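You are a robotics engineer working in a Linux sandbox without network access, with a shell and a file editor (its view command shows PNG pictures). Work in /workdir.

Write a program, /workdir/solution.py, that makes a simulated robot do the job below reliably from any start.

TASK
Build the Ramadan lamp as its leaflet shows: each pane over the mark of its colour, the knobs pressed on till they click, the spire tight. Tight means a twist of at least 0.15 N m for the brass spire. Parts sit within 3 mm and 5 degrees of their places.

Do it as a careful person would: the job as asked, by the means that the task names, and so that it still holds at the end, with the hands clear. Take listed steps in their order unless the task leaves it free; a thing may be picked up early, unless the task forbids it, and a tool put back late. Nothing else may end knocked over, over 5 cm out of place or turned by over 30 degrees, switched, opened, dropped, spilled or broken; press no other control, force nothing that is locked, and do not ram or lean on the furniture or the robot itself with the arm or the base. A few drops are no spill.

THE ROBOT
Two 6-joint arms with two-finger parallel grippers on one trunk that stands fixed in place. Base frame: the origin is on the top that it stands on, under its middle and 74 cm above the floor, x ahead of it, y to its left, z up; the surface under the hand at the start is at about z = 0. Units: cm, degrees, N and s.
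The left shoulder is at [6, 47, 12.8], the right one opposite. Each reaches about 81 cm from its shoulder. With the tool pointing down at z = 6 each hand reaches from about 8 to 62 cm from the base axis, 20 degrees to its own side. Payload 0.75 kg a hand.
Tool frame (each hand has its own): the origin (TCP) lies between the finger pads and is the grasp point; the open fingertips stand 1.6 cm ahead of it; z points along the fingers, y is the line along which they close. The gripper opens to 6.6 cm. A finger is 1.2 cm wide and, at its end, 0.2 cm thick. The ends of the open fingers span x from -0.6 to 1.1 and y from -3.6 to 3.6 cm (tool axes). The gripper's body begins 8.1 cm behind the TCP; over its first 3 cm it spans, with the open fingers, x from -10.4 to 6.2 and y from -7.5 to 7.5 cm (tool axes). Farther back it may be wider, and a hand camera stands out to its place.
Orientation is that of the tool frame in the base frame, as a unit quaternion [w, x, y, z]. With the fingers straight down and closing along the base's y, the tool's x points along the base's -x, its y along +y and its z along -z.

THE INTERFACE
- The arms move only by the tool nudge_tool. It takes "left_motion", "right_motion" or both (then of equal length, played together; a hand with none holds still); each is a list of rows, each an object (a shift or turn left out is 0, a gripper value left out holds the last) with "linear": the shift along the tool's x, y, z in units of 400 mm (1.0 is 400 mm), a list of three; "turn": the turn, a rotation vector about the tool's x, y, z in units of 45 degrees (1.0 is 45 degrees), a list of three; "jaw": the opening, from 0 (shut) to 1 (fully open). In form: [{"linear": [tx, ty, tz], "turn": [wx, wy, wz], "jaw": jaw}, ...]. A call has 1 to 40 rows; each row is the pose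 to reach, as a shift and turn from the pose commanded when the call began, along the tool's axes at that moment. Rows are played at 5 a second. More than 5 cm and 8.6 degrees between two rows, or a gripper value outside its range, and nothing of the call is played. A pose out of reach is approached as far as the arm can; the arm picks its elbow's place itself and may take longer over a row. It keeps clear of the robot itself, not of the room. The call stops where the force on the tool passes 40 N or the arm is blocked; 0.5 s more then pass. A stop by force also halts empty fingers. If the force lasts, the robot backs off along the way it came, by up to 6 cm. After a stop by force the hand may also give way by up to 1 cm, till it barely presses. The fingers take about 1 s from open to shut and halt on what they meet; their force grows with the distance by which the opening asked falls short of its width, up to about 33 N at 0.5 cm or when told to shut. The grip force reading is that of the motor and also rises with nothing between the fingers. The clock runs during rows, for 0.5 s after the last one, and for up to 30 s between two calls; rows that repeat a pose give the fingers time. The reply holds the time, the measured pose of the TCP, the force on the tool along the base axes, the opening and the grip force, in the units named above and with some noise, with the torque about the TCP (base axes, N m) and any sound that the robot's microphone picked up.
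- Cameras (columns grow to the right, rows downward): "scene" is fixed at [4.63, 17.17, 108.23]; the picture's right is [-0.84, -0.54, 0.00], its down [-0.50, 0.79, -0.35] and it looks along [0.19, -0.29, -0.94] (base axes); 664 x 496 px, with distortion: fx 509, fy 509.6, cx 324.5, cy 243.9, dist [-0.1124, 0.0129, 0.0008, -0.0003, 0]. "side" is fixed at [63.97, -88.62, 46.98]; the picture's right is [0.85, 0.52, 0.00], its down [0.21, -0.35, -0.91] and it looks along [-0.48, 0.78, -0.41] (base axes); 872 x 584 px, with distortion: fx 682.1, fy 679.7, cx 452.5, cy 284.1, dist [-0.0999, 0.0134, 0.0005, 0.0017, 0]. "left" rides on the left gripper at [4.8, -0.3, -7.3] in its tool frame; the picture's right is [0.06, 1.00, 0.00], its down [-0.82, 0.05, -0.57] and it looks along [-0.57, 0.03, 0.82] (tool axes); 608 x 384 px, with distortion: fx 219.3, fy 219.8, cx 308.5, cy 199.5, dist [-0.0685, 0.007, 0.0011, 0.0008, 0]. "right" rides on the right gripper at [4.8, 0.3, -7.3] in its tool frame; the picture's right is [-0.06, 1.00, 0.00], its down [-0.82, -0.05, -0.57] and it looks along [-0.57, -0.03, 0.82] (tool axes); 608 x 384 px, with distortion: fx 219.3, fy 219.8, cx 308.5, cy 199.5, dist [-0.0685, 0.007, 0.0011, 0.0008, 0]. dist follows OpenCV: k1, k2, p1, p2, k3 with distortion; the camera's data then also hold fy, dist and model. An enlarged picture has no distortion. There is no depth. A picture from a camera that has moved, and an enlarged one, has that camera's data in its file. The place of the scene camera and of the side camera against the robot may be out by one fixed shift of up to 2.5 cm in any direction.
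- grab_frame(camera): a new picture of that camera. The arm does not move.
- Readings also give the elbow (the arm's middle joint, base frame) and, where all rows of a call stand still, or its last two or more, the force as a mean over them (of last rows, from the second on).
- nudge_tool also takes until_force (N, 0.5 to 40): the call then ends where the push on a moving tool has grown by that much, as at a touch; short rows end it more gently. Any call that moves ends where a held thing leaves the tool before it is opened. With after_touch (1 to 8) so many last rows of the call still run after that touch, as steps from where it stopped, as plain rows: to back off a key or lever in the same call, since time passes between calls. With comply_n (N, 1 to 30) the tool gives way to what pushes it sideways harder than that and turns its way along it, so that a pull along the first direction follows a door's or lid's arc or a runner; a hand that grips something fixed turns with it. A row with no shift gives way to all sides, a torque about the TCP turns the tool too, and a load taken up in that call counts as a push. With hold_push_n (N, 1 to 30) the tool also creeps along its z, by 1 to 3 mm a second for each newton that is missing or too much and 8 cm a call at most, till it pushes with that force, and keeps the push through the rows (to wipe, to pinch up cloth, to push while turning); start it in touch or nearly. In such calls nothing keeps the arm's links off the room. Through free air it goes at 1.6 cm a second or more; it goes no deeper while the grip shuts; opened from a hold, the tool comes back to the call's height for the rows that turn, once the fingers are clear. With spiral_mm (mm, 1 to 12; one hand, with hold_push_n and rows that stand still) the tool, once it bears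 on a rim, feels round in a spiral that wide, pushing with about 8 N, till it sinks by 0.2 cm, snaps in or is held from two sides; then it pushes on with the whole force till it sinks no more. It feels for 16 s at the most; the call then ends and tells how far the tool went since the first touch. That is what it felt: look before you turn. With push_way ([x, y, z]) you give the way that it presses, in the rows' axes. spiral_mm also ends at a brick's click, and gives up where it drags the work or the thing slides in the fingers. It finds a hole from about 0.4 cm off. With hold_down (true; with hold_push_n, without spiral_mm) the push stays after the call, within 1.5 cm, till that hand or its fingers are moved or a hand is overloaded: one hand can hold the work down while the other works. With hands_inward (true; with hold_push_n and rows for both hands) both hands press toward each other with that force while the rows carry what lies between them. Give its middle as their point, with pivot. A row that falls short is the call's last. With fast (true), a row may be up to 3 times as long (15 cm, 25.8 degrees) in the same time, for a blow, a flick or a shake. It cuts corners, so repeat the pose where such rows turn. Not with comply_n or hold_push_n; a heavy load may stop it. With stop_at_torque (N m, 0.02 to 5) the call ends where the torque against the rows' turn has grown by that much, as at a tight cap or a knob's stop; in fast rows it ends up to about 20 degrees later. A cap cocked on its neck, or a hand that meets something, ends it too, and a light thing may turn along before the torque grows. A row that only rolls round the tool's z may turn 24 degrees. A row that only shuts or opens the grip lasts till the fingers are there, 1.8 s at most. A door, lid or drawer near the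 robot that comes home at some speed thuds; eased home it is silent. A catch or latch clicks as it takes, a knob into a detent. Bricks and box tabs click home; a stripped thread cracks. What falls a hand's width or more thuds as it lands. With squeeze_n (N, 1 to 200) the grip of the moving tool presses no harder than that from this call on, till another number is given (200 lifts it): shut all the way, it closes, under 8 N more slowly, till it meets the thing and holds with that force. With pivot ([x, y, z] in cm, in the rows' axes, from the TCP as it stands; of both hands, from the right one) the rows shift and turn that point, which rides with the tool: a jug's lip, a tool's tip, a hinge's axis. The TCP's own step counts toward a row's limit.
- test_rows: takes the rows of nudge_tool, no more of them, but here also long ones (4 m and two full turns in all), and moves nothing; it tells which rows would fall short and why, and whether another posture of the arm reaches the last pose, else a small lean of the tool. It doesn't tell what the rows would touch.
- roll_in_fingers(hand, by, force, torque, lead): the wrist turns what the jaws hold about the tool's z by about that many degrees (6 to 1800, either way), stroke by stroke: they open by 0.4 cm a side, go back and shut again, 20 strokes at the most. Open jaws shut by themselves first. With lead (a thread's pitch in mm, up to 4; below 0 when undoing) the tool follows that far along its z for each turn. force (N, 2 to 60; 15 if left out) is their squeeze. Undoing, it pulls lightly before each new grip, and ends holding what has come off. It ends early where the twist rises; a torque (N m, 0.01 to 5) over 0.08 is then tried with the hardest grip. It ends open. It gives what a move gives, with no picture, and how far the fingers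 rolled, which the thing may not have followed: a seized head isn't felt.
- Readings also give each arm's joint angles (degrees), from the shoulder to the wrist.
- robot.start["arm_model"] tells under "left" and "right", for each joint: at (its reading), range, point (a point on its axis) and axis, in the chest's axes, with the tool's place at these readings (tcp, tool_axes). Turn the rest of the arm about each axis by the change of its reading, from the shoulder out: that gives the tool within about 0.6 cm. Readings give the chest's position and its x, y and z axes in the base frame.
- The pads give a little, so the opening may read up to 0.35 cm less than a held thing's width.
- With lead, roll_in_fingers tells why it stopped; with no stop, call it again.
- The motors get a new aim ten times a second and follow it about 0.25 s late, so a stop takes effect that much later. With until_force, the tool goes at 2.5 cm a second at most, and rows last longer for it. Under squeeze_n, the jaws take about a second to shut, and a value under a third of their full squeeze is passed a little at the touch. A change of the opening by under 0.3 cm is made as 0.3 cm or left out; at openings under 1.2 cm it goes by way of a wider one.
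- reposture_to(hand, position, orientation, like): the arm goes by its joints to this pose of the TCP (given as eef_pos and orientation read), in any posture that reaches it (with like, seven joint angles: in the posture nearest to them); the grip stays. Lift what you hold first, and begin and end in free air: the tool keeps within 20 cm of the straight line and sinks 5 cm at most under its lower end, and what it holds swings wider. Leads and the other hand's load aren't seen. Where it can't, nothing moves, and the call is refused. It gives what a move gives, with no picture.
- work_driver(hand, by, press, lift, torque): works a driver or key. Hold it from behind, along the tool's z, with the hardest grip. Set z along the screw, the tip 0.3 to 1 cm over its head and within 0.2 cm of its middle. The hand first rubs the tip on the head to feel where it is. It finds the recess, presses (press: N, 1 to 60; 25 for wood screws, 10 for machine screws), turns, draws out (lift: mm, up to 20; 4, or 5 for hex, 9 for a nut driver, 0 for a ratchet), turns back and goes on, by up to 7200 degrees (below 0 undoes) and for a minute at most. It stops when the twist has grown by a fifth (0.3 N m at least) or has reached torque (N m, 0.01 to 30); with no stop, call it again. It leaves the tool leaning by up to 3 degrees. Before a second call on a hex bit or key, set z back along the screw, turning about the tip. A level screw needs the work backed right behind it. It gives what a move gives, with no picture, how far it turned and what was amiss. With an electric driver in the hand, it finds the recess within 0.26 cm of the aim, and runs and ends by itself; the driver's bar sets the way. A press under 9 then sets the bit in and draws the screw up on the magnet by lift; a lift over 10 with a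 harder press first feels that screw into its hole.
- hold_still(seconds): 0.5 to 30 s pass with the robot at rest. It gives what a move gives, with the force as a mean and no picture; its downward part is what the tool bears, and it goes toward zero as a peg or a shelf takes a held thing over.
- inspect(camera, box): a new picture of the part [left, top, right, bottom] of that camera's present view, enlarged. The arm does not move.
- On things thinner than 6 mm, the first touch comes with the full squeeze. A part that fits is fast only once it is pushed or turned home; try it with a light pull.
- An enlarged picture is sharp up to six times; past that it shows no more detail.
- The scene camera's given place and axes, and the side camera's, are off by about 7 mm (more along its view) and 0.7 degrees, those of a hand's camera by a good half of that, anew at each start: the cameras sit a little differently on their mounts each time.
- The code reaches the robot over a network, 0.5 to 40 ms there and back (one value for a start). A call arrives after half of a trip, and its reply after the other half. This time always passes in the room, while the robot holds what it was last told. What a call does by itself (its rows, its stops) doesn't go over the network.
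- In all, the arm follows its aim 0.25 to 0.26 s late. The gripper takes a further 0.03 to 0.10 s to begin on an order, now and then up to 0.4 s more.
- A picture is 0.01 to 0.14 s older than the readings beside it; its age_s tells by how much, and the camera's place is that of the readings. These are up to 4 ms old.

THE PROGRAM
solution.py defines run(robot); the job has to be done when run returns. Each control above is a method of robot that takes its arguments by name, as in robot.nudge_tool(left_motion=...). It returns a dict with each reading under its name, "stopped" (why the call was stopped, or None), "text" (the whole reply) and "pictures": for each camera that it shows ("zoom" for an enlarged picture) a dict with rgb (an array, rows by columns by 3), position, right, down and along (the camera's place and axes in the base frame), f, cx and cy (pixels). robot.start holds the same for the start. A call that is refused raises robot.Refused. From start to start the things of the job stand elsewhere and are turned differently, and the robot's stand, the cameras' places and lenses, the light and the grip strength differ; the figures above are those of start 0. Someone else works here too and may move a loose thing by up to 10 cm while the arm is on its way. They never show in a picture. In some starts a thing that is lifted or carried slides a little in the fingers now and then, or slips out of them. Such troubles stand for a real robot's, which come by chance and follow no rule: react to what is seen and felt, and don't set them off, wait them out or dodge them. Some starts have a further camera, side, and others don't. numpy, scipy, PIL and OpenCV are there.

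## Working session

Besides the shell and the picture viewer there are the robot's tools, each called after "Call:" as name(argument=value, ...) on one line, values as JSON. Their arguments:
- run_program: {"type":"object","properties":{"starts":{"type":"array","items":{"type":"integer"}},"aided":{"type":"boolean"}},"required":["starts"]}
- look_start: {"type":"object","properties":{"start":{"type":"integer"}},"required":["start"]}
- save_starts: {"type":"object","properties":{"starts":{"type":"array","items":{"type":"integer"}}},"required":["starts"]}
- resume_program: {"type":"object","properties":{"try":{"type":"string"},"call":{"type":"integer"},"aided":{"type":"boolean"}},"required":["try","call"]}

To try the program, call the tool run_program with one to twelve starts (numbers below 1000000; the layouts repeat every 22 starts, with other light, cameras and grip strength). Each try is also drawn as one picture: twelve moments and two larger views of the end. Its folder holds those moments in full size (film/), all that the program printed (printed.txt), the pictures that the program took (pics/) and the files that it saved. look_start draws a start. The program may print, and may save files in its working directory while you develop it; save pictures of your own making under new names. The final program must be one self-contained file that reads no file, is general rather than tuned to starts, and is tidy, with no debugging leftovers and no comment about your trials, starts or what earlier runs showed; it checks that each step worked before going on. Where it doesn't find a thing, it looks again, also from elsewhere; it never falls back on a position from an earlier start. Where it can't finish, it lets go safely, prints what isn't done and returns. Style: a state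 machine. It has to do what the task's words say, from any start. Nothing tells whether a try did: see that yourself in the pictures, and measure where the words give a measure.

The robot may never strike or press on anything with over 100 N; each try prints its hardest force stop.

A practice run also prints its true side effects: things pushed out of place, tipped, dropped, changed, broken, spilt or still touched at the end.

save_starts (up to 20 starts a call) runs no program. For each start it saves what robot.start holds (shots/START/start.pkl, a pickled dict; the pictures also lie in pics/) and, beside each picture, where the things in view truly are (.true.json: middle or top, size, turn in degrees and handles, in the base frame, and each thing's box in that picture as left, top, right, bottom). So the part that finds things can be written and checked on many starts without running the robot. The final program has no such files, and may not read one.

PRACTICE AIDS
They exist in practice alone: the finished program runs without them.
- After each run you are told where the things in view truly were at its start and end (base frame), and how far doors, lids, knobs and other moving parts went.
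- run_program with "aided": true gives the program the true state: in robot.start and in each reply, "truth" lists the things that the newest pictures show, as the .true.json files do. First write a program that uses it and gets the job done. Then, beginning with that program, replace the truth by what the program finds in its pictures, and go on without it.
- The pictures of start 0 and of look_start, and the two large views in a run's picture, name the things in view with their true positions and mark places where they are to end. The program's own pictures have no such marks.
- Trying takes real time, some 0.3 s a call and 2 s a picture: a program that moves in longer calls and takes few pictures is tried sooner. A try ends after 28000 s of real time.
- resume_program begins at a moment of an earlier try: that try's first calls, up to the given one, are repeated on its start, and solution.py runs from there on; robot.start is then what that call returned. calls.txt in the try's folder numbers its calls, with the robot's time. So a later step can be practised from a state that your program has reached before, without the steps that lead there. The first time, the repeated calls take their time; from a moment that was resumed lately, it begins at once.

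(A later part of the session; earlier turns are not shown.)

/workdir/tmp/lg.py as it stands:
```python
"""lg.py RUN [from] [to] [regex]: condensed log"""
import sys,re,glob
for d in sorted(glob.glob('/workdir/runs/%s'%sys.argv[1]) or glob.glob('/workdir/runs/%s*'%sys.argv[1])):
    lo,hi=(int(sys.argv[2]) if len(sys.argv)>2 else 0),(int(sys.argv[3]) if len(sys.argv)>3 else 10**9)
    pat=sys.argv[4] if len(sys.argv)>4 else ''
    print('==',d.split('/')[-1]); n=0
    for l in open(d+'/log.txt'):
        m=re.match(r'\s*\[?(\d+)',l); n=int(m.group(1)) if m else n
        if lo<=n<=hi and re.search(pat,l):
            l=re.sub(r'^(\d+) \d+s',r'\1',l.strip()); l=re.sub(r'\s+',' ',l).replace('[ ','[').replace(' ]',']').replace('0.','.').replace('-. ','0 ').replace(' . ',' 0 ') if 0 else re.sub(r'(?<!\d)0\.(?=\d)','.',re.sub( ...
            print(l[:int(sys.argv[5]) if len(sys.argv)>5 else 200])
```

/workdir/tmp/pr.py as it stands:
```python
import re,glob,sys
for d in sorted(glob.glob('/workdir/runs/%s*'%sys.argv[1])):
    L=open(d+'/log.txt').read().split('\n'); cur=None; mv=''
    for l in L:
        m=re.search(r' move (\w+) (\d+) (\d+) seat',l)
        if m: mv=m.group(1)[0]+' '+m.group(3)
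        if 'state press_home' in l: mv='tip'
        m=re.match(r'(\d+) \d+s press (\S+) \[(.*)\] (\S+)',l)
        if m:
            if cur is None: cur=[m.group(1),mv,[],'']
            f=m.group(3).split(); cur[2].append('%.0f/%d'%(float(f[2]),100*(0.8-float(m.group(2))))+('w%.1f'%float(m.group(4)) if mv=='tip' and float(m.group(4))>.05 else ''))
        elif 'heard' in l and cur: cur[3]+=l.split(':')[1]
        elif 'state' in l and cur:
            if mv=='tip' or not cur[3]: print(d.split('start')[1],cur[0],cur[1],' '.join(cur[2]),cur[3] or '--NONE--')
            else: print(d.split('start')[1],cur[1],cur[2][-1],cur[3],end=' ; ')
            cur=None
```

Call:
run_program(starts=[6,7,8,22,23,24,25,26], aided=true)

```text
start 6: the program ran to its end; ended at 2353 s after 2187 calls; force stops 0; side effects: none; picture: runs/041_start6/film.png
truly, at the start (base frame, cm): six-sided frame middle [30.4, -2.9, 7.3], turned 174.0 degrees; battery candle middle [13.1, 6.8, 4.3], turned -98.0 degrees; red pane middle [32.6, 34.1, 5.7], turned 0.0 degrees; green pane middle [32.7, 21.5, 5.7], turned 0.0 degrees; red pane middle [32.6, 29.9, 5.7], turned 0.0 degrees; green pane middle [32.7, 17.3, 5.7], turned 0.0 degrees; red pane middle [32.7, 25.7, 5.7], turned 0.0 degrees; green pane middle [32.8, 13.1, 5.7], turned 0.0 degrees; six-sided collar middle [36.2, -30.9, 1.7], turned -101.0 degrees; brass dome middle [29.7, -55.7, 5.9], turned -113.0 degrees; large blue bead middle [16.6, -1.7, 1.1], turned 1.0 degrees; small white bead middle [17.1, -10.4, 0.8], turned 86.0 degrees; corner knob middle [39.9, -16.4, 0.6], turned 7.0 degrees; corner knob middle [12.5, -6.6, 0.6], turned 121.0 degrees; corner knob middle [21.5, -15.4, 0.6], turned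 -165.0 degrees; corner knob middle [-2.2, -27.9, 0.6], turned 54.0 degrees
truly, at the end (base frame, cm): six-sided frame middle [17.0, 5.2, 7.3], turned 124.0 degrees; battery candle middle [17.0, 5.2, 7.9], turned -85.0 degrees; red pane middle [11.9, 7.7, 8.1], turned -117.0 degrees; green pane middle [22.0, 2.7, 8.1], turned -116.0 degrees; red pane middle [21.7, 8.3, 8.1], turned -56.0 degrees; green pane middle [16.7, 10.8, 8.1], turned 4.0 degrees; red pane middle [17.4, -0.3, 8.1], turned 4.0 degrees; green pane middle [12.3, 2.1, 8.1], turned -56.0 degrees; six-sided collar middle [17.0, 5.2, 13.2], turned -117.0 degrees; brass dome middle [17.0, 5.2, 18.9], turned 2.0 degrees; large blue bead middle [17.0, 5.2, 21.3], turned 15.0 degrees; small white bead middle [17.0, 5.2, 23.2], turned 138.0 degrees; corner knob middle [23.5, 5.6, 14.9], turned -56.0 degrees; corner knob middle [13.4, 10.6, 14.9], turned -174.0 degrees; corner knob middle [14.1, -0.6, 14.9], turned 6.0 degrees; corner knob middle [10.6, 4.8, 14.9], turned -38.0 degrees
The lamp is built.

start 7: the program ran to its end; ended at 3042 s after 2778 calls; force stops 0; side effects: none; picture: runs/041_start7/film.png
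truly, at the start (base frame, cm): six-sided frame middle [31.4, 8.2, 7.3], turned -91.0 degrees; battery candle middle [13.7, 13.4, 4.3], turned -160.0 degrees; red pane middle [33.1, 44.7, 5.7], turned 12.0 degrees; green pane middle [35.9, 32.3, 5.7], turned 12.0 degrees; red pane middle [34.0, 40.6, 5.7], turned 12.0 degrees; green pane middle [36.8, 28.2, 5.7], turned 12.0 degrees; red pane middle [34.9, 36.4, 5.7], turned 12.0 degrees; green pane middle [37.7, 24.1, 5.7], turned 12.0 degrees; six-sided collar middle [40.1, -10.4, 1.7], turned -91.0 degrees; brass dome middle [42.7, -28.2, 5.9], turned 87.0 degrees; large blue bead middle [46.5, 19.7, 1.1], turned -2.0 degrees; small white bead middle [57.9, 41.9, 0.8], turned -6.0 degrees; corner knob middle [49.1, 4.2, 0.6], turned -89.0 degrees; corner knob middle [15.7, -35.2, 0.6], turned -130.0 degrees; corner knob middle [28.4, -36.8, 0.6], turned -67.0 degrees; corner knob middle [19.0, -13.2, 0.6], turned 72.0 degrees
truly, at the end (base frame, cm): six-sided frame middle [23.3, 6.1, 7.3], turned -109.0 degrees; battery candle middle [23.3, 6.1, 7.9], turned -168.0 degrees; red pane middle [24.3, 0.6, 8.1], turned -169.0 degrees; green pane middle [28.6, 4.3, 8.1], turned -109.0 degrees; red pane middle [18.0, 8.0, 8.1], turned -109.0 degrees; green pane middle [19.0, 2.5, 8.1], turned -49.0 degrees; red pane middle [27.4, 9.7, 8.1], turned -49.0 degrees; green pane middle [22.2, 11.5, 8.1], turned 11.0 degrees; six-sided collar middle [23.3, 6.1, 13.2], turned -110.0 degrees; brass dome middle [23.3, 6.1, 18.9], turned 129.0 degrees; large blue bead middle [23.2, 6.1, 21.3], turned -29.0 degrees; small white bead middle [23.2, 6.1, 23.2], turned -83.0 degrees; corner knob middle [25.4, 12.2, 14.9],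 turned 26.0 degrees; corner knob middle [16.9, 4.8, 14.9], turned 21.0 degrees; corner knob middle [29.6, 7.3, 14.9], turned -30.0 degrees; corner knob middle [21.2, 0.0, 14.9], turned -5.0 degrees
The lamp is built.

start 8: the program ran to its end; ended at 2631 s after 2410 calls; force stops 0; side effects: none; picture: runs/041_start8/film.png
truly, at the start (base frame, cm): six-sided frame middle [33.4, -1.4, 7.3], turned -88.0 degrees; battery candle middle [10.6, -9.9, 4.3], turned -73.0 degrees; red pane middle [34.0, 40.8, 5.7], turned 9.0 degrees; green pane middle [35.9, 28.4, 5.7], turned 9.0 degrees; red pane middle [34.6, 36.7, 5.7], turned 9.0 degrees; green pane middle [36.5, 24.2, 5.7], turned 9.0 degrees; red pane middle [35.2, 32.5, 5.7], turned 9.0 degrees; green pane middle [37.1, 20.1, 5.7], turned 9.0 degrees; six-sided collar middle [41.0, -24.1, 1.7], turned -95.0 degrees; brass dome middle [31.4, -51.7, 5.9], turned 165.0 degrees; large blue bead middle [47.1, 11.9, 1.1], turned -169.0 degrees; small white bead middle [49.2, 33.7, 0.8], turned 72.0 degrees; corner knob middle [38.3, 14.7, 0.6], turned 176.0 degrees; corner knob middle [17.0, -3.7, 0.6], turned -55.0 degrees; corner knob middle [47.7, -1.4, 0.6], turned 142.0 degrees; corner knob middle [29.1, -27.2, 0.6], turned 16.0 degrees
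truly, at the end (base frame, cm): six-sided frame middle [20.9, 5.4, 7.3], turned -86.0 degrees; battery candle middle [20.9, 5.4, 7.9], turned -85.0 degrees; red pane middle [15.3, 5.0, 8.1], turned -86.0 degrees; green pane middle [17.7, 9.9, 8.1], turned -146.0 degrees; red pane middle [23.3, 10.4, 8.1], turned -26.0 degrees; green pane middle [18.4, 0.3, 8.1], turned -26.0 degrees; red pane middle [24.0, 0.7, 8.1], turned 34.0 degrees; green pane middle [26.5, 5.7, 8.1], turned -86.0 degrees; six-sided collar middle [20.9, 5.4, 13.2], turned -86.0 degrees; brass dome middle [20.9, 5.3, 18.9], turned -88.0 degrees; large blue bead middle [20.9, 5.4, 21.3], turned 163.0 degrees; small white bead middle [20.9, 5.4, 23.2], turned 3.0 degrees; corner knob middle [15.5, 1.7, 14.9], turned 10.0 degrees; corner knob middle [26.2, 9.0, 14.9], turned 36.0 degrees; corner knob middle [21.3, -1.1, 14.9], turned -107.0 degrees; corner knob middle [20.4, 11.8, 14.9], turned -69.0 degrees
The lamp is built.

start 22: the program ran to its end; ended at 2512 s after 2247 calls; force stops 0; side effects: none; picture: runs/041_start22/film.png
truly, at the start (base frame, cm): six-sided frame middle [29.8, 0.2, 7.3], turned -79.0 degrees; battery candle middle [42.9, 3.2, 4.3], turned 54.0 degrees; red pane middle [37.0, 36.1, 5.7], turned -6.0 degrees; green pane middle [35.6, 23.6, 5.7], turned -6.0 degrees; red pane middle [36.6, 32.0, 5.7], turned -6.0 degrees; green pane middle [35.2, 19.4, 5.7], turned -6.0 degrees; red pane middle [36.1, 27.8, 5.7], turned -6.0 degrees; green pane middle [34.7, 15.3, 5.7], turned -6.0 degrees; six-sided collar middle [42.2, -23.7, 1.7], turned -95.0 degrees; brass dome middle [38.5, -50.7, 5.9], turned 92.0 degrees; large blue bead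 middle [23.2, 35.8, 1.1], turned -105.0 degrees; small white bead middle [18.8, 19.7, 0.8], turned 31.0 degrees; corner knob middle [11.9, -35.8, 0.6], turned 147.0 degrees; corner knob middle [17.6, 4.9, 0.6], turned -168.0 degrees; corner knob middle [10.7, -19.2, 0.6], turned -5.0 degrees; corner knob middle [32.1, -12.6, 0.6], turned -102.0 degrees
truly, at the end (base frame, cm): six-sided frame middle [22.9, 6.3, 7.3], turned -102.0 degrees; battery candle middle [23.0, 6.2, 7.9], turned 27.0 degrees; red pane middle [26.7, 10.4, 8.1], turned -41.0 degrees; green pane middle [28.4, 5.2, 8.1], turned -101.0 degrees; red pane middle [24.6, 1.0, 8.1], turned -162.0 degrees; green pane middle [21.3, 11.6, 8.1], turned 19.0 degrees; red pane middle [17.5, 7.5, 8.1], turned -101.0 degrees; green pane middle [19.3, 2.1, 8.1], turned -42.0 degrees; six-sided collar middle [22.9, 6.3, 13.2], turned -162.0 degrees; brass dome middle [22.9, 6.3, 18.9], turned -164.0 degrees; large blue bead middle [23.0, 6.2, 21.3], turned -153.0 degrees; small white bead middle [22.9, 6.3, 23.2], turned 1.0 degrees; corner knob middle [29.1, 8.3, 14.9], turned -54.0 degrees; corner knob middle [18.1, 10.6, 14.9], turned 143.0 degrees; corner knob middle [24.3, 12.6, 14.9], turned -144.0 degrees; corner knob middle [27.8, 2.0, 14.9], turned -68.0 degrees
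The lamp is built.

start 23: the program ran to its end; ended at 2722 s after 2508 calls; force stops 0; side effects: none; picture: runs/041_start23/film.png
truly, at the start (base frame, cm): six-sided frame middle [32.7, -1.4, 7.3], turned -89.0 degrees; battery candle middle [41.2, 12.9, 4.3], turned 76.0 degrees; red pane middle [32.1, 32.9, 5.7], turned -3.0 degrees; green pane middle [31.4, 20.4, 5.7], turned -3.0 degrees; red pane middle [31.9, 28.7, 5.7], turned -3.0 degrees; green pane middle [31.1, 16.2, 5.7], turned -3.0 degrees; red pane middle [31.6, 24.5, 5.7], turned -3.0 degrees; green pane middle [30.8, 12.0, 5.7], turned -3.0 degrees; six-sided collar middle [40.9, -22.3, 1.7], turned -89.0 degrees; brass dome middle [45.0, -42.1, 5.9], turned -14.0 degrees; large blue bead middle [40.4, 20.1, 1.1], turned 45.0 degrees; small white bead middle [22.6, 10.6, 0.8], turned 36.0 degrees; corner knob middle [9.4, 3.6, 0.6], turned 158.0 degrees; corner knob middle [18.7, -4.0, 0.6], turned -118.0 degrees; corner knob middle [29.2, -13.2, 1.9], turned -73.0 degrees; corner knob middle [47.1, 4.3, 0.6], turned 125.0 degrees
truly, at the end (base frame, cm): six-sided frame middle [17.8, 5.0, 7.3], turned -77.0 degrees; battery candle middle [17.8, 4.9, 7.9], turned 43.0 degrees; red pane middle [12.4, 3.8, 8.1], turned -77.0 degrees; green pane middle [14.0, 9.1, 8.1], turned -137.0 degrees; red pane middle [19.5, 10.3, 8.1], turned -17.0 degrees; green pane middle [16.2, -0.4, 8.1], turned -17.0 degrees; red pane middle [21.7, 0.9, 8.1], turned -137.0 degrees; green pane middle [23.3, 6.3, 8.1], turned -77.0 degrees; six-sided collar middle [17.8, 5.0, 13.2], turned -77.0 degrees; brass dome middle [17.8, 5.0, 18.9], turned 41.0 degrees; large blue bead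 middle [17.8, 5.0, 21.3], turned 6.0 degrees; small white bead middle [17.8, 5.0, 23.2], turned -52.0 degrees; corner knob middle [24.0, 3.1, 14.9], turned -19.0 degrees; corner knob middle [13.1, 0.6, 14.9], turned -88.0 degrees; corner knob middle [22.5, 9.4, 14.9], turned -78.0 degrees; corner knob middle [19.3, -1.3, 14.9], turned -6.0 degrees
The lamp is built.

start 24: the program ran to its end; ended at 2444 s after 2231 calls; force stops 0; side effects: none; picture: runs/041_start24/film.png
truly, at the start (base frame, cm): six-sided frame middle [38.5, -11.6, 7.3], turned 1.0 degrees; battery candle middle [30.7, 26.2, 4.3], turned -163.0 degrees; red pane middle [47.5, 26.8, 5.7], turned -20.0 degrees; green pane middle [43.1, 15.0, 5.7], turned -20.0 degrees; red pane middle [46.0, 22.9, 5.7], turned -20.0 degrees; green pane middle [41.6, 11.1, 5.7], turned -20.0 degrees; red pane middle [44.6, 18.9, 5.7], turned -20.0 degrees; green pane middle [40.2, 7.1, 5.7], turned -20.0 degrees; six-sided collar middle [40.4, -32.5, 1.7], turned -98.0 degrees; brass dome middle [41.7, -55.7, 5.9], turned 108.0 degrees; large blue bead middle [32.4, 16.5, 1.1], turned -90.0 degrees; small white bead middle [16.5, 14.5, 0.8], turned -141.0 degrees; corner knob middle [11.7, -22.3, 0.6], turned 73.0 degrees; corner knob middle [22.9, 1.1, 0.6], turned -19.0 degrees; corner knob middle [25.5, -17.1, 0.6], turned 114.0 degrees; corner knob middle [18.7, -11.8, 0.6], turned -11.0 degrees
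truly, at the end (base frame, cm): six-sided frame middle [19.2, 4.3, 7.3], turned 27.0 degrees; battery candle middle [19.2, 4.2, 7.9], turned 162.0 degrees; red pane middle [13.6, 4.6, 8.1], turned -93.0 degrees; green pane middle [16.7, 9.3, 8.1], turned -153.0 degrees; red pane middle [21.7, -0.7, 8.1], turned 27.0 degrees; green pane middle [16.2, -0.4, 8.1], turned -33.0 degrees; red pane middle [22.3, 8.9, 8.1], turned -32.0 degrees; green pane middle [24.8, 4.1, 8.1], turned -93.0 degrees; six-sided collar middle [19.2, 4.3, 13.2], turned -93.0 degrees; brass dome middle [19.2, 4.3, 18.9], turned -154.0 degrees; large blue bead middle [19.2, 4.3, 21.3], turned -100.0 degrees; small white bead middle [19.2, 4.3, 23.2], turned 104.0 degrees; corner knob middle [13.5, 1.3, 14.9], turned -18.0 degrees; corner knob middle [19.5, 10.7, 14.9], turned 49.0 degrees; corner knob middle [13.8, 7.8, 14.9], turned -72.0 degrees; corner knob middle [24.7, 0.8, 14.9], turned -17.0 degrees
The lamp is built.

start 25: the program ran to its end; ended at 2768 s after 2842 calls; force stops 0; side effects: none; picture: runs/041_start25/film.png
truly, at the start (base frame, cm): six-sided frame middle [19.8, 6.6, 7.3], turned -28.0 degrees; battery candle middle [9.6, 30.6, 4.3], turned 31.0 degrees; red pane middle [38.8, 37.1, 5.7], turned -7.0 degrees; green pane middle [37.3, 24.6, 5.7], turned -7.0 degrees; red pane middle [38.3, 33.0, 5.7], turned -7.0 degrees; green pane middle [36.7, 20.4, 5.7], turned -7.0 degrees; red pane middle [37.8, 28.8, 5.7], turned -7.0 degrees; green pane middle [36.2, 16.3, 5.7], turned -7.0 degrees; six-sided collar middle [41.5, -21.0, 1.7], turned -90.0 degrees; brass dome middle [46.2, -38.0, 5.9], turned -41.0 degrees; large blue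 bead middle [42.5, 0.9, 1.1], turned -37.0 degrees; small white bead middle [34.4, 1.8, 0.8], turned 53.0 degrees; corner knob middle [12.2, -12.8, 0.6], turned 0.0 degrees; corner knob middle [15.5, -31.4, 1.8], turned -86.0 degrees; corner knob middle [26.7, -33.6, 0.6], turned 17.0 degrees; corner knob middle [38.9, -6.6, 0.6], turned -49.0 degrees
truly, at the end (base frame, cm): six-sided frame middle [19.8, 6.7, 7.3], turned -28.0 degrees; battery candle middle [19.8, 6.6, 7.9], turned 16.0 degrees; red pane middle [25.4, 6.8, 8.1], turned -88.0 degrees; green pane middle [22.7, 2.0, 8.1], turned -148.0 degrees; red pane middle [17.1, 1.7, 8.1], turned -28.0 degrees; green pane middle [14.2, 6.5, 8.1], turned -88.0 degrees; red pane middle [16.8, 11.4, 8.1], turned -148.0 degrees; green pane middle [22.5, 11.6, 8.1], turned -28.0 degrees; six-sided collar middle [19.8, 6.7, 13.2], turned -89.0 degrees; brass dome middle [19.8, 6.7, 18.9], turned 30.0 degrees; large blue bead middle [19.8, 6.7, 21.3], turned -60.0 degrees; small white bead middle [19.7, 6.6, 23.2], turned 15.0 degrees; corner knob middle [20.0, 0.2, 14.9], turned 162.0 degrees; corner knob middle [25.3, 10.1, 14.9], turned -57.0 degrees; corner knob middle [14.3, 3.3, 14.9], turned -11.0 degrees; corner knob middle [14.1, 9.7, 14.9], turned -176.0 degrees
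The lamp is built.

start 26: the program ran to its end; ended at 2787 s after 2501 calls; force stops 0; side effects: none; picture: runs/041_start26/film.png
truly, at the start (base frame, cm): six-sided frame middle [16.7, -1.5, 7.3], turned 91.0 degrees; battery candle middle [36.0, 3.4, 4.3], turned -79.0 degrees; red pane middle [29.5, 39.3, 5.7], turned 0.0 degrees; green pane middle [29.5, 26.7, 5.7], turned 0.0 degrees; red pane middle [29.5, 35.1, 5.7], turned 0.0 degrees; green pane middle [29.4, 22.5, 5.7], turned 0.0 degrees; red pane middle [29.5, 30.9, 5.7], turned 0.0 degrees; green pane middle [29.4, 18.3, 5.7], turned 0.0 degrees; six-sided collar middle [36.5, -19.5, 1.7], turned -85.0 degrees; brass dome middle [30.8, -37.1, 5.9], turned -179.0 degrees; large blue bead middle [23.6, 10.9, 1.1], turned -1.0 degrees; small white bead middle [20.3, 48.5, 0.8], turned 144.0 degrees; corner knob middle [28.3, 5.7, 0.6], turned 29.0 degrees; corner knob middle [12.3, -31.7, 0.6], turned -119.0 degrees; corner knob middle [31.6, -2.1, 0.6], turned 93.0 degrees; corner knob middle [6.0, -9.0, 0.6], turned 154.0 degrees
truly, at the end (base frame, cm): six-sided frame middle [15.6, 3.6, 7.3], turned 84.0 degrees; battery candle middle [15.6, 3.6, 7.9], turned -99.0 degrees; red pane middle [21.2, 3.1, 8.1], turned -95.0 degrees; green pane middle [17.9, -1.5, 8.1], turned 24.0 degrees; red pane middle [13.4, 8.7, 8.1], turned -156.0 degrees; green pane middle [10.1, 4.1, 8.1], turned -95.0 degrees; red pane middle [12.3, -0.9, 8.1], turned -36.0 degrees; green pane middle [18.9, 8.1, 8.1], turned -36.0 degrees; six-sided collar middle [15.6, 3.6, 13.2], turned -96.0 degrees; brass dome middle [15.6, 3.6, 18.9], turned -97.0 degrees; large blue bead middle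 [15.6, 3.6, 21.3], turned -44.0 degrees; small white bead middle [15.6, 3.6, 23.2], turned -74.0 degrees; corner knob middle [15.0, -2.8, 14.9], turned 13.0 degrees; corner knob middle [21.5, 6.3, 14.9], turned -16.0 degrees; corner knob middle [16.3, 10.0, 14.9], turned 134.0 degrees; corner knob middle [9.8, 0.9, 14.9], turned -17.0 degrees
The lamp is built.
```

```bash
cd /workdir; cd tmp; python lg.py 041 0 9999 'SETBACK|calibrated|END|thud|pop|push' 150; python pr.py 041 | fold -w 220
```

```text
== 041_start22
126 calibrated [29.83 .17 0. 0. 0. 41.41] [0. .02 .02 .01 .01 .01 .01 .01 .02 .01 .01 .01 .01 .01 .02 .01 .01 0.]
760 SETBACK the green pane is not home
1001 SETBACK the right arm was stopped: stopped in row 4 (right hand): the held thing left the tool; the commanded pose is now the measured one
1322 SETBACK the knob is not home
1566 SETBACK the knob is not where it was
END cpu 249 MB 371
== 041_start23
125 calibrated [32.24 -1.22 0. 0. 0. 31.38] [.02 .02 .02 .02 .01 .02 .02 .01 .02 .01 .01 .01 .02 .03 .04 .02 .01 .01]
691 SETBACK the red pane does not go in
1532 SETBACK the knob is not home
2420 SETBACK the left arm was stopped: stopped in row 2 (left hand): the held thing left the tool; the commanded pose is now the measured one
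2429 SETBACK the spire is not home
END cpu 250 MB 372
== 041_start24
125 calibrated [38.46 -11.52 0. 0. 0. .25] [.03 .02 .03 .05 .01 .02 .01 .02 .02 .01 .02 .03 .02 .03 .02 .02 .01 .02]
1214 SETBACK the knob is not where it was
1345 SETBACK the knob is not home
END cpu 250 MB 376
== 041_start25
126 calibrated [19.7 6.8 0. 0. 0. 31.87] [.02 .01 .01 .01 .02 .01 .02 .03 .01 .01 .01 .01 0. 0. .01 .01 .02 .01]
864 SETBACK the green pane does not go in
1124 SETBACK the green pane does not go in
1818 SETBACK the knob is not home
2774 SETBACK the left arm was stopped: stopped in row 2 (left hand): the held thing left the tool; the commanded pose is now the measured one
2783 SETBACK the spire is not home
END cpu 254 MB 383
== 041_start26
126 calibrated [16.77 -1.22 0. 0. 0. 31.23] [.03 .02 .02 .01 .02 .01 .01 .02 .04 .02 .02 .01 .01 .01 .01 .01 .01 .01]
1333 SETBACK the knob is not home
1411 SETBACK the knob is not where it was
1612 SETBACK the knob is not home
1949 SETBACK the left arm was stopped: out of reach
2358 SETBACK the left arm was stopped: stopped in row 2 (left hand): the held thing left the tool; the commanded pose is now the measured one
2367 SETBACK the spire is not home
END cpu 248 MB 384
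== 041_start6
127 calibrated [30.41 -2.99 0. 0. 0. 52.95] [.02 .01 .01 .01 .01 .01 .02 .01 .02 .01 .05 .03 .02 .01 .03 .02 .02 .03]
1240 SETBACK the knob is not home
END cpu 242 MB 369
== 041_start7
126 calibrated [31.11 8.27 0. 0. 0. 29.55] [0. .01 .01 .01 .01 0. .01 0. .01 .02 .04 .02 .01 .03 .02 .01 .01]
1157 SETBACK the knob is not home
1294 SETBACK the knob is not home
1434 SETBACK the knob is not home
1535 SETBACK the knob is not home
2340 SETBACK the left arm was stopped: stopped in row 2 (left hand): the held thing left the tool; the commanded pose is now the measured one
2349 SETBACK the spire is not home
2392 SETBACK the left arm was stopped: stopped in row 1 (left hand): the held thing left the tool; the commanded pose is now the measured one
2401 SETBACK the spire is not home
2489 SETBACK the left arm was stopped: stopped in row 2 (left hand): the held thing left the tool; the commanded pose is now the measured one
2498 SETBACK the spire is not home
2638 SETBACK the left arm was stopped: stopped in row 1 (left hand): the held thing left the tool; the commanded pose is now the measured one
2647 SETBACK the spire is not home
END cpu 254 MB 365
== 041_start8
125 calibrated [33.66 -1.14 0. 0. 0. -28.02] [.02 .05 .02 .01 .02 .04 .03 .01 .01 .01 .01 .01 .01 .01 .01 .01 .01]
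1205 SETBACK the knob is not home
1298 SETBACK the knob is not home
2257 SETBACK the left arm was stopped: stopped in row 2 (left hand): the held thing left the tool; the commanded pose is now the measured one
2266 SETBACK the spire is not home
END cpu 235 MB 367
22 r 60 20/12  snap ; 22 1338 tip 13/-1 15/4 19/7 23/11  snap
22 r 60 18/16  snap ; 22 l 60 22/27  snap ; 22 l 75 19/26  snap ; 22 l 45 14/12  snap ; 23 r 60 17/25  snap ; 23 1549 tip 10/11 --NONE--
23 r 75 14/16  snap ; 23 r 45 18/12  snap ; 23 l 75 22/55  snap ; 23 l 45 16/17  snap ; 24 r 75 21/26  snap ; 24 1360 tip 9/3 14/12  snap
24 r 45 18/12  snap ; 24 r 60 20/13  snap ; 24 l 60 22/45  snap ; 24 r 45 15/10  snap ; 25 r 60 16/24  snap ; 25 1832 tip 13/5 17/8 20/8 26/11  snap
25 r 60 14/10  snap ; 25 r 75 18/19  snap ; 25 r 45 18/13  snap ; 25 l 60 20/22  snap ; 26 l 75 12/27  snap ; 26 1351 tip 12/4 16/13  snap
26 r 60 24/46  snap ; 26 1599 r 60 7/0 12/0 16/1 17/18 20/56 --NONE--
26 1629 tip 11/0 14/1 18/2 19/4 22/8  snap
26 r 45 25/17  snap ; 26 l 75 13/11  snap ; 6 r 60 24/26  snap ; 6 1255 tip 14/1 17/4 20/5 24/11  snap
6 l 75 16/11  snap ; 6 r 45 17/13  snap ; 6 r 60 13/12  snap ; 6 r 60 23/26  snap ; 7 1140 r 60 6/0 11/1 14/6 15/12 20/23 26/24 29/25 --NONE--
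7 1177 tip 13/4 16/6 21/12  snap
7 1311 tip 11/2 14/3 17/11  snap
7 1417 r 60 10/0 11/2 15/7 17/20 20/33 25/35 28/35 --NONE--
7 1450 tip 12/1 16/8 19/12 22/11  snap
7 1518 r 75 9/1 12/1 16/9 18/18 20/19 24/30 28/31 --NONE--
7 1552 tip 11/0 15/2 18/3 21/9 26/14  snap
7 r 45 15/35  snap ; 7 r 45 19/17  snap ; 8 1187 l 45 7/1 12/2 14/2 16/9 18/26 20/34 27/35 30/36 --NONE--
8 1221 tip 13/1 15/1 18/7 22/16  snap
8 1314 tip 10/-1 14/1 17/8  snap
8 r 45 20/18  snap ; 8 l 45 18/14  snap ; 8 r 45 19/17  snap ; 8 r 45 15/13  snap ; 
```

View /workdir/runs/041_start25/film.png

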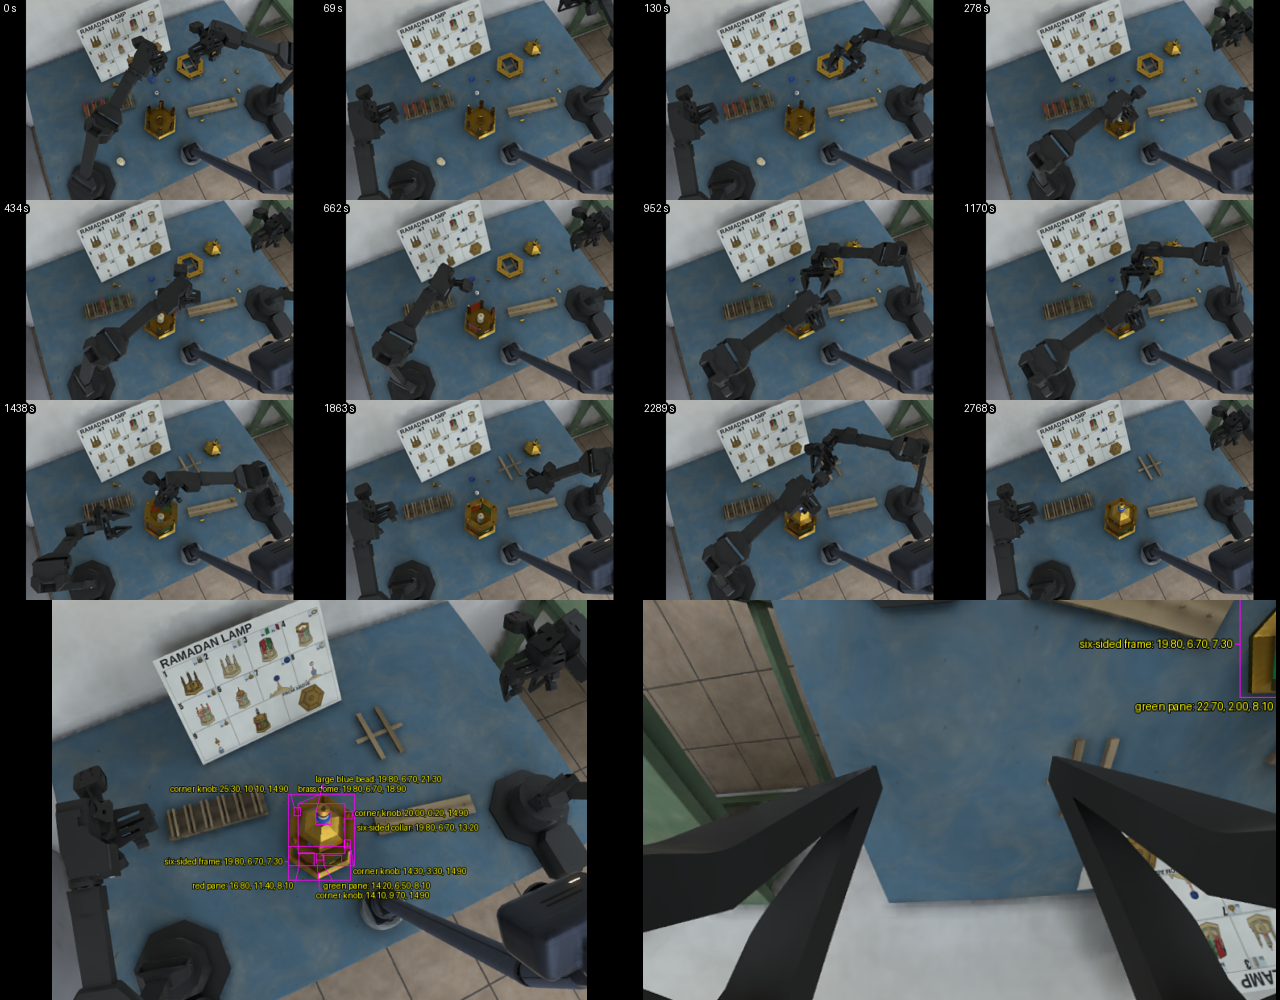

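```bash
cd /workdir/tmp; python lg.py 041_start7 2180 2800 'state|SETBACK|twist|stroke|seated|off|home|heard' 110 | awk '/twist/{printf "%s(%s %s w%s f%s) ", $3,$4,$6,$7,$8; next}{print}' | cut -c1-900 | head -90
```

```text
== 041_start7
.08([-.05 .37] w2.38 f7) .03([-.04 .36] w2.38 f8) .00([-.06 .35] w2.38 f6) .04([-.06 .36] w2.38 f2) .01([-0. .35] w2.38 f4) 2184 stroke False 299
.04([.05 .65] w2.41 f-1) .04([.05 .65] w2.41 f1) .05([.05 .62] w2.41 f12) .02([.02 .65] w2.41 f-1) .05([-.04 .66] w2.41 f0) .03([-.01 .67] w2.41 f7) .05([-.1 .69] w2.41 f0) .05([.04 .6] w2.41 f0) .03([.03 .62] w2.41 f8) .01([-.01 .62] w2.41 f0) .04([-0. .62] w2.41 f0) .00([.01 .59] w2.41 f7) .03([-.01 .61] w2.41 f4) .06([-.01 .59] w2.41 f0) .05([-.07 .58] w2.41 f7) .08([-.01 .55] w2.41 f-1) .00([-.02 .55] w2.41 f6) .02([-.03 .54] w2.41 f7) .03([-.02 .53] w2.41 f0) .02([-.02 .51] w2.41 f6) .01([-.02 .51] w2.41 f4) .06([-.01 .49] w2.41 f5) .05([0. .51] w2.41 f2) 2218 stroke False 299
.02([.08 .27] w2.38 f-1) .03([.09 .25] w2.38 f8) .05([.07 .25] w2.38 f3) .07([.09 .23] w2.38 f2) .06([.1 .23] w2.38 f14) .02([.02 .26] w2.38 f0) .06([-.02 .28] w2.38 f4) .03([0. .26] w2.38 f0) .01([.04 .26] w2.38 f0) .03([.02 .22] w2.38 f9) .01([-0. .22] w2.38 f1) .02([.03 .16] w2.38 f5) .02([-.02 .18] w2.38 f7) .03([-.05 .22] w2.38 f7) .01([-.03 .18] w2.38 f0) .02([-.03 .16] w2.38 f7) .03([-.06 .17] w2.38 f8) .01([-.06 .15] w2.38 f6) .02([-.04 .11] w2.38 f7) .02([-.02 .11] w2.38 f5) .00([-.01 .12] w2.38 f2) .01([-.01 .1] w2.38 f0) .02([-.01 .09] w2.38 f7) 2252 stroke False 298
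.09([.1 .4] w2.38 f1) .01([.15 .39] w2.38 f1) .04([.15 .38] w2.38 f8) .01([.13 .37] w2.38 f2) .03([.12 .39] w2.38 f1) .04([.08 .41] w2.38 f1) .07([.13 .35] w2.38 f14) .01([-.28 .5] w2.38 f2) .06([-.16 .41] w2.38 f5) .04([-.02 .35] w2.38 f2) .04([-.07 .4] w2.38 f10) .06([-.06 .38] w2.38 f2) .07([-.04 .32] w2.38 f2) .00([-.12 .34] w2.38 f10) .00([-.13 .31] w2.38 f1) .01([-.14 .27] w2.38 f10) .06([-.13 .26] w2.38 f9) .06([-.13 .28] w2.38 f2) .19([.03 .32] w2.38 f-3) .24([.12 .31] w2.41 f6) .15([.14 .18] w2.41 f7) .12([-.06 .2] w2.38 f5) .24([0. .19] w2.35 f2) 2286 stroke False 297
.17([.11 .04] w2.41 f0) .06([.1 .02] w2.35 f12) .34([.14 -.01] w2.35 f1) .31([.13 -.08] w2.41 f8) 2297 stroke True 50
.01([.15 .2] w2.38 f0) .34([.1 .18] w2.35 f0) .23([.01 .16] w2.41 f8) .21([-.24 .13] w2.41 f0) .16([-.1 .06] w2.38 f1) .27([.03 .05] w2.35 f0) .25([.06 .04] w2.41 f5) .01([-.06 .02] w2.38 f8) .36([.01 0.] w2.35 f4) .22([.06 -.01] w2.41 f0) .14([.06 -.06] w2.41 f8) .11([.06 -.04] w2.38 f0) .22([.1 -.09] w2.35 f7) .26([.14 -.12] w2.41 f3) .07([-0. -.14] w2.38 f4) .34([-.11 -.15] w2.35 f4) .24([-.17 -.17] w2.41 f0) .20([-.1 -.25] w2.41 f2) .08([-.04 -.24] w2.38 f6) 2323 stroke False 245
.18([.11 .45] w2.41 f0) .20([.12 .37] w2.38 f8) .15([.21 .34] w2.35 f0) .35([.37 .38] w2.41 f0) .09([.48 .42] w2.23 f2) 2340 SETBACK the left arm was stopped: stopped in row 2 (left hand): the held thing left the tool; the command
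2340 state recover
2342 state choose
2342 state check
2349 seated [0. .01 -.06 -.02 -.15 -.62] .96
2349 SETBACK the spire is not home
2349 state regrip
2370 state fasten
.18([-.14 -.01] w2.41 f0) .17([-.19 -.04] w2.38 f0) .15([-.1 -.03] w2.35 f0) .36([.04 -.05] w2.38 f-1) .19([.27 .01] w2.41 f0) .04([.17 -.15] w2.38 f3) .29([.18 -.15] w2.35 f0) .25([.25 -.2] w2.38 f7) .22([.16 -.08] w2.38 f1) .00([-.25 .05] w.55 f3) 2392 SETBACK the left arm was stopped: stopped in row 1 (left hand): the held thing left the tool; the command
2392 state recover
2394 state choose
2394 state check
2401 seated [-.01 .01 -.05 .09 .03 -.96] .96
2401 SETBACK the spire is not home
2401 state regrip
2424 state fasten
.22([-.08 .17] w2.41 f0) .21([-.09 .15] w2.41 f8) .17([-.03 .19] w2.38 f2) .21([-.01 .16] w2.35 f0) .22([.18 .16] w2.41 f0) .06([.29 .13] w2.38 f0) .34([.09 .12] w2.35 f2) .23([-.05 .11] w2.41 f0) .16([-.07 .07] w2.41 f0) .13([.06 .06] w2.38 f0) .18([-.05 .06] w2.35 f0) .25([-.05 .03] w2.41 f6) .10([-.07 .01] w2.41 f2) .35([-.04 .01] w2.35 f0) .25([-.1 .02] w2.41 f7) .23([-.16 -.03] w2.41 f7) .13([-.06 -.05] w2.38 f7) .20([.11 -.08] w2.35 f0) .27([.29 -.06] w2.41 f7) .10([.2 -.07] w2.41 f5) .28([.09 -.09] w2.35 f4) .20([-.06 -.13] w2.38 f1) .21([-.04 -.14] w2.41 f0) 2455 stroke False 296
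.23([-.06 .31] w2.38 f0) .21([-.14 .32] w2.41 f0) .14([-.15 .33] w2.38 f3) .12([-.01 .3] w2.35 f0) .26([.2 .3] w2.38 f0) .11([.36 .28] w2.41 f1) .18([.15 .29] w2.35 f0) .23([-.02 .25] w2.38 f6) .18([.05 .26] w2.41 f5) .13([-.07 .26] w2.41 f0) .08([-.08 .25] w2.35 f0) .25([-.02 .22] w2.41 f0) .13([-.04 .21] w2.41 f0) .15([-.08 .2] w2.35 f6) .24([-0. .18] w2.38 f7) .23([-0. .19] w2.41 f7) .13([-.19 .2] w2.41 f6) .10([-.18 .18] w2.35 f7) .37([-.28 .25] w2.38 f5) .10([-.28 .4] w2.35 f8) .15([0. .46] w2.35 f1) .21([.02 .48] w2.29 f9) 2489 SETBACK the left arm was stopped: stopped in row 2 (left hand): the held thing left the tool; the command
2489 state recover
2491 state choose
2491 state check
2498 seated [.01 -.01 -.06 .12 .06 -.58] .96
2498 SETBACK the spire is not home
2498 state regrip
2519 state fasten
.25([-.08 .02] w2.38 f0) .20([-.14 .01] w2.41 f8) .14([-.07 .05] w2.41 f0) .14([.11 .1] w2.35 f0) .30([.21 .05] w2.38 f0) .17([.17 .04] w2.44 f0) .06([-.01 -.04] w2.35 f0) .26([.05 -.07] w2.38 f5) .22([-.04 -.07] w2.41 f0) .14([.04 -.08] w2.41 f1) .17([0. -.09] w2.35 f7) .30([-.1 -.11] w2.38 f3) 2542 stroke True 153
.17([-.11 .24] w2.44 f-2) .12([-.15 .21] w2.35 f7) .24([-.13 .17] w2.38 f6) .21([-.01 .21] w2.41 f0) .14([.03 .2] w2.41 f7) .16([.1 .15] w2.35 f4) .36([.15 .14] w2.38 f0) 2558 stroke True 89
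.16([-.12 .13] w2.41 f1) .12([-.09 .07] w2.35 f7) .30([.09 .05] w2.38 f0) .18([.21 .01] w2.41 f-1) .15([.16 -.04] w2.35 f7) .29([.11 -.04] w2.38 f0) .24([.13 .02] w2.41 f6) 2576 stroke False 89
.29([-.07 .12] w2.35 f0) .22([-.11 .08] w2.41 f4) .13([-.14 -.04] w2.41 f7) .12([.07 -.02] w2.38 f0) .27([.25 -.01] w2.35 f0) .25([.17 -.02] w2.44 f0) .05([-.03 -.08] w2.38 f0) .29([.09 -.07] w2.35 f7) .26([.07 -.08] w2.41 f0) .19([-.11 -.08] w2.41 f0) .15([-.04 -.08] w2.38 f1) .33([-.04 -.1] w2.35 f7) .29([-.15 .04] w2.41 f6) 2598 stroke True 166
.08([-.1 .17] w2.38 f2) .36([-.16 .12] w2.35 f5) .25([-.12 .1] w2.41 f7) .17([-.08 .06] w2.41 f5) .14([.13 .07] w2.38 f8) .32([.26 .07] w2.35 f3) .24([.27 -.01] w2.44 f6) .01([.14 -.1] w2.38 f7) .36([.08 -.14] w2.35 f4) .24([-.07 -.15] w2.41 f2) 2619 stroke False 128
.29([-.15 .29] w2.35 f2) .23([-.15 .28] w2.41 f0) .19([-.16 .27] w2.41 f2) .12([.04 .29] w2.38 f0) .22([.21 .26] w2.35 f0) .24([.43 .24] w2.41 f0) .01([.37 .14] w.99 f-4) 2638 SETBACK the left arm was stopped: stopped in row 1 (left hand): the held thing left the tool; the command
2638 state recover
2640 state choose
2640 state check
2647 seated [-0. 0. -.06 .02 -.14 -.48] .95
2647 SETBACK the spire is not home
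2647 state regrip
2669 state fasten
.29([-.07 .08] w2.35 f0) .24([-.14 .05] w2.41 f0) .18([-.22 .07] w2.41 f0) .09([-.03 .12] w2.38 f0) .14([.25 .11] w2.35 f0) .23([.32 .08] w2.41 f0) .10([0. .02] w2.41 f0) .26([.04 .01] w2.35 f8) .26([.08 .03] w2.38 f0) .18([-.07 -.01] w2.41 f0) .17([-.02 -.02] w2.38 f7) .22([-.04 -.05] w2.35 f0) .27([-.07 -.04] w2.41 f-4) .03([-.12 -0.] w2.41 f-4) .34([-.13 -.03] w2.35 f7) .26([-.11 -.03] w2.41 f2) .22([-.04 -.01] w2.41 f4) .19([.15 -0.] w2.38 f0) .20([.12 -0.] w2.35 f4) .28([.21 -.03] w2.41 f5) 2697 stroke True 257
.22([-.13 .08] w2.41 f7) .16([-.05 .02] w2.38 f6) .24([.07 .02] w2.35 f7) .26([.22 -.05] w2.41 f2) .01([.13 -.1] w2.38 f4) .35([.1 -.14] w2.35 f6) .25([.05 -.18] w2.41 f2) 2710 stroke False 89
.24([-.16 .29] w2.35 f2) .29([-.24 .22] w2.38 f3) 2718 stroke True 25
.19([-.03 .03] w2.41 f0) .15([-.04 .03] w2.41 f1) .07([0. .03] w2.32 f0) .36([.17 .04] w2.41 f-1) .15([.08 -.03] w2.41 f-1) .18([.07 -.05] w2.35 f0) .24([.16 -.06] w2.38 f3) .17([-.02 -.07] w2.41 f0) .18([-.01 -.08] w2.41 f2) .11([-.04 -.12] w2.35 f6) .33([-.05 -.11] w2.41 f0) .08([-.09 -.16] w2.41 f6) .18([-.11 -.17] w2.35 f0) .25([-.07 -.17] w2.38 f2) .19([-.07 -.2] w2.41 f5) .14([0. -.12] w2.41 f0) .10([-.01 -.19] w2.35 f7) .31([.2 -.17] w2.41 f0) .14([.24 -.21] w2.41 f7) .28([.02 -.27] w2.35 f5) .38([-.05 -.31] w2.32 f-1) 2750 stroke True 270
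.21([-.09 .21] w2.41 f0) .17([.07 .23] w2.38 f0) .22([-.03 .16] w2.35 f6) .28([.22 .15] w2.41 f6) 2765 stroke True 50
2768 state check
2775 seated [0. -0. -.09 .06 -.05 2.67] .95
2775 state tick_off
2775 state choose
```

```bash
cd /workdir/tmp; cat > tw.py <<'EOF'
import re,glob,sys,numpy as np
for d in sorted(sum([glob.glob('/workdir/runs/%s*'%a) for a in sys.argv[1:]],[])):
    strokes=[];cur=[]
    for l in open(d+'/log.txt'):
        m=re.match(r'\d+ \d+s twist (\S+)',l)
        if m: cur.append(float(m.group(1)))
        elif cur and ('stroke' in l or 'SETBACK' in l): strokes.append(cur); cur=[]
    out=[]
    for s in strokes:
        t=[0]*3+s; hit=next((i for i in range(len(s)) if np.mean(t[i:i+4])>.15 and max(t[i:i+4])>.245),None)
        out.append('%d:%s/%.2f'%(len(s),hit,max(s)) if max(s)>.12 else '-%.2f'%max(s))
    print(d.split('/')[-1],' '.join(out)[:200])
EOF
python tw.py 040 041
```

```text
040_start1 -0.11 -0.09 -0.10 -0.11 20:19/0.37 2:None/0.32
040_start10 -0.09 -0.10 -0.11 -0.08 23:21/0.34 3:2/0.34 4:2/0.37
040_start11 -0.07 -0.08 -0.06 -0.07 20:19/0.40 2:1/0.35
040_start3 -0.07 -0.06 -0.08 -0.09 23:None/0.23 3:2/0.31 3:2/0.28
040_start4 -0.06 -0.11 -0.08 -0.07 20:None/0.34 2:None/0.30
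040_start5 -0.07 -0.09 -0.10 -0.08 21:20/0.32 3:2/0.40
040_start7 
040_start9 -0.08 -0.08 -0.06 -0.09 22:21/0.28 4:3/0.34
041_start22 -0.07 -0.07 -0.08 -0.08 21:20/0.36 2:None/0.32
041_start23 -0.08 -0.12 -0.11 -0.10 21:20/0.33 7:2/0.32 3:None/0.25 20:2/0.44 4:3/0.32
041_start24 -0.11 -0.12 23:None/0.14 -0.10 23:19/0.37 7:2/0.29 3:2/0.32 3:2/0.40
041_start25 -0.07 -0.10 -0.09 -0.06 19:18/0.36 7:3/0.35 10:2/0.38 11:2/0.39 7:2/0.38 5:2/0.29 3:2/0.38 2:None/0.28
041_start26 -0.07 -0.08 -0.10 -0.07 23:22/0.42 7:2/0.29 4:2/0.40 10:5/0.41 5:2/0.36 4:3/0.42 7:3/0.53 12:2/0.37 12:2/0.43 10:3/0.37 3:2/0.32
041_start6 -0.10 -0.10 -0.09 -0.10 21:20/0.38 2:1/0.38
041_start7 -0.08 -0.08 -0.08 -0.07 23:None/0.24 4:3/0.34 19:3/0.36 5:3/0.35 10:3/0.36 23:6/0.35 22:4/0.37 12:3/0.30 7:6/0.36 7:3/0.30 13:2/0.33 10:2/0.36 7:2/0.29 20:2/0.34 7:3/0.35 2:None/0.29 21:3/0.38 4:3/0.2
041_start8 -0.09 -0.09 -0.09 -0.08 23:20/0.27 3:2/0.36 8:2/0.32 12:2/0.39 4:3/0.28 15:2/0.35 5:3/0.38 11:2/0.49 7:2/0.34 5:2/0.37 7:2/0.37 7:3/0.35 3:2/0.37
```

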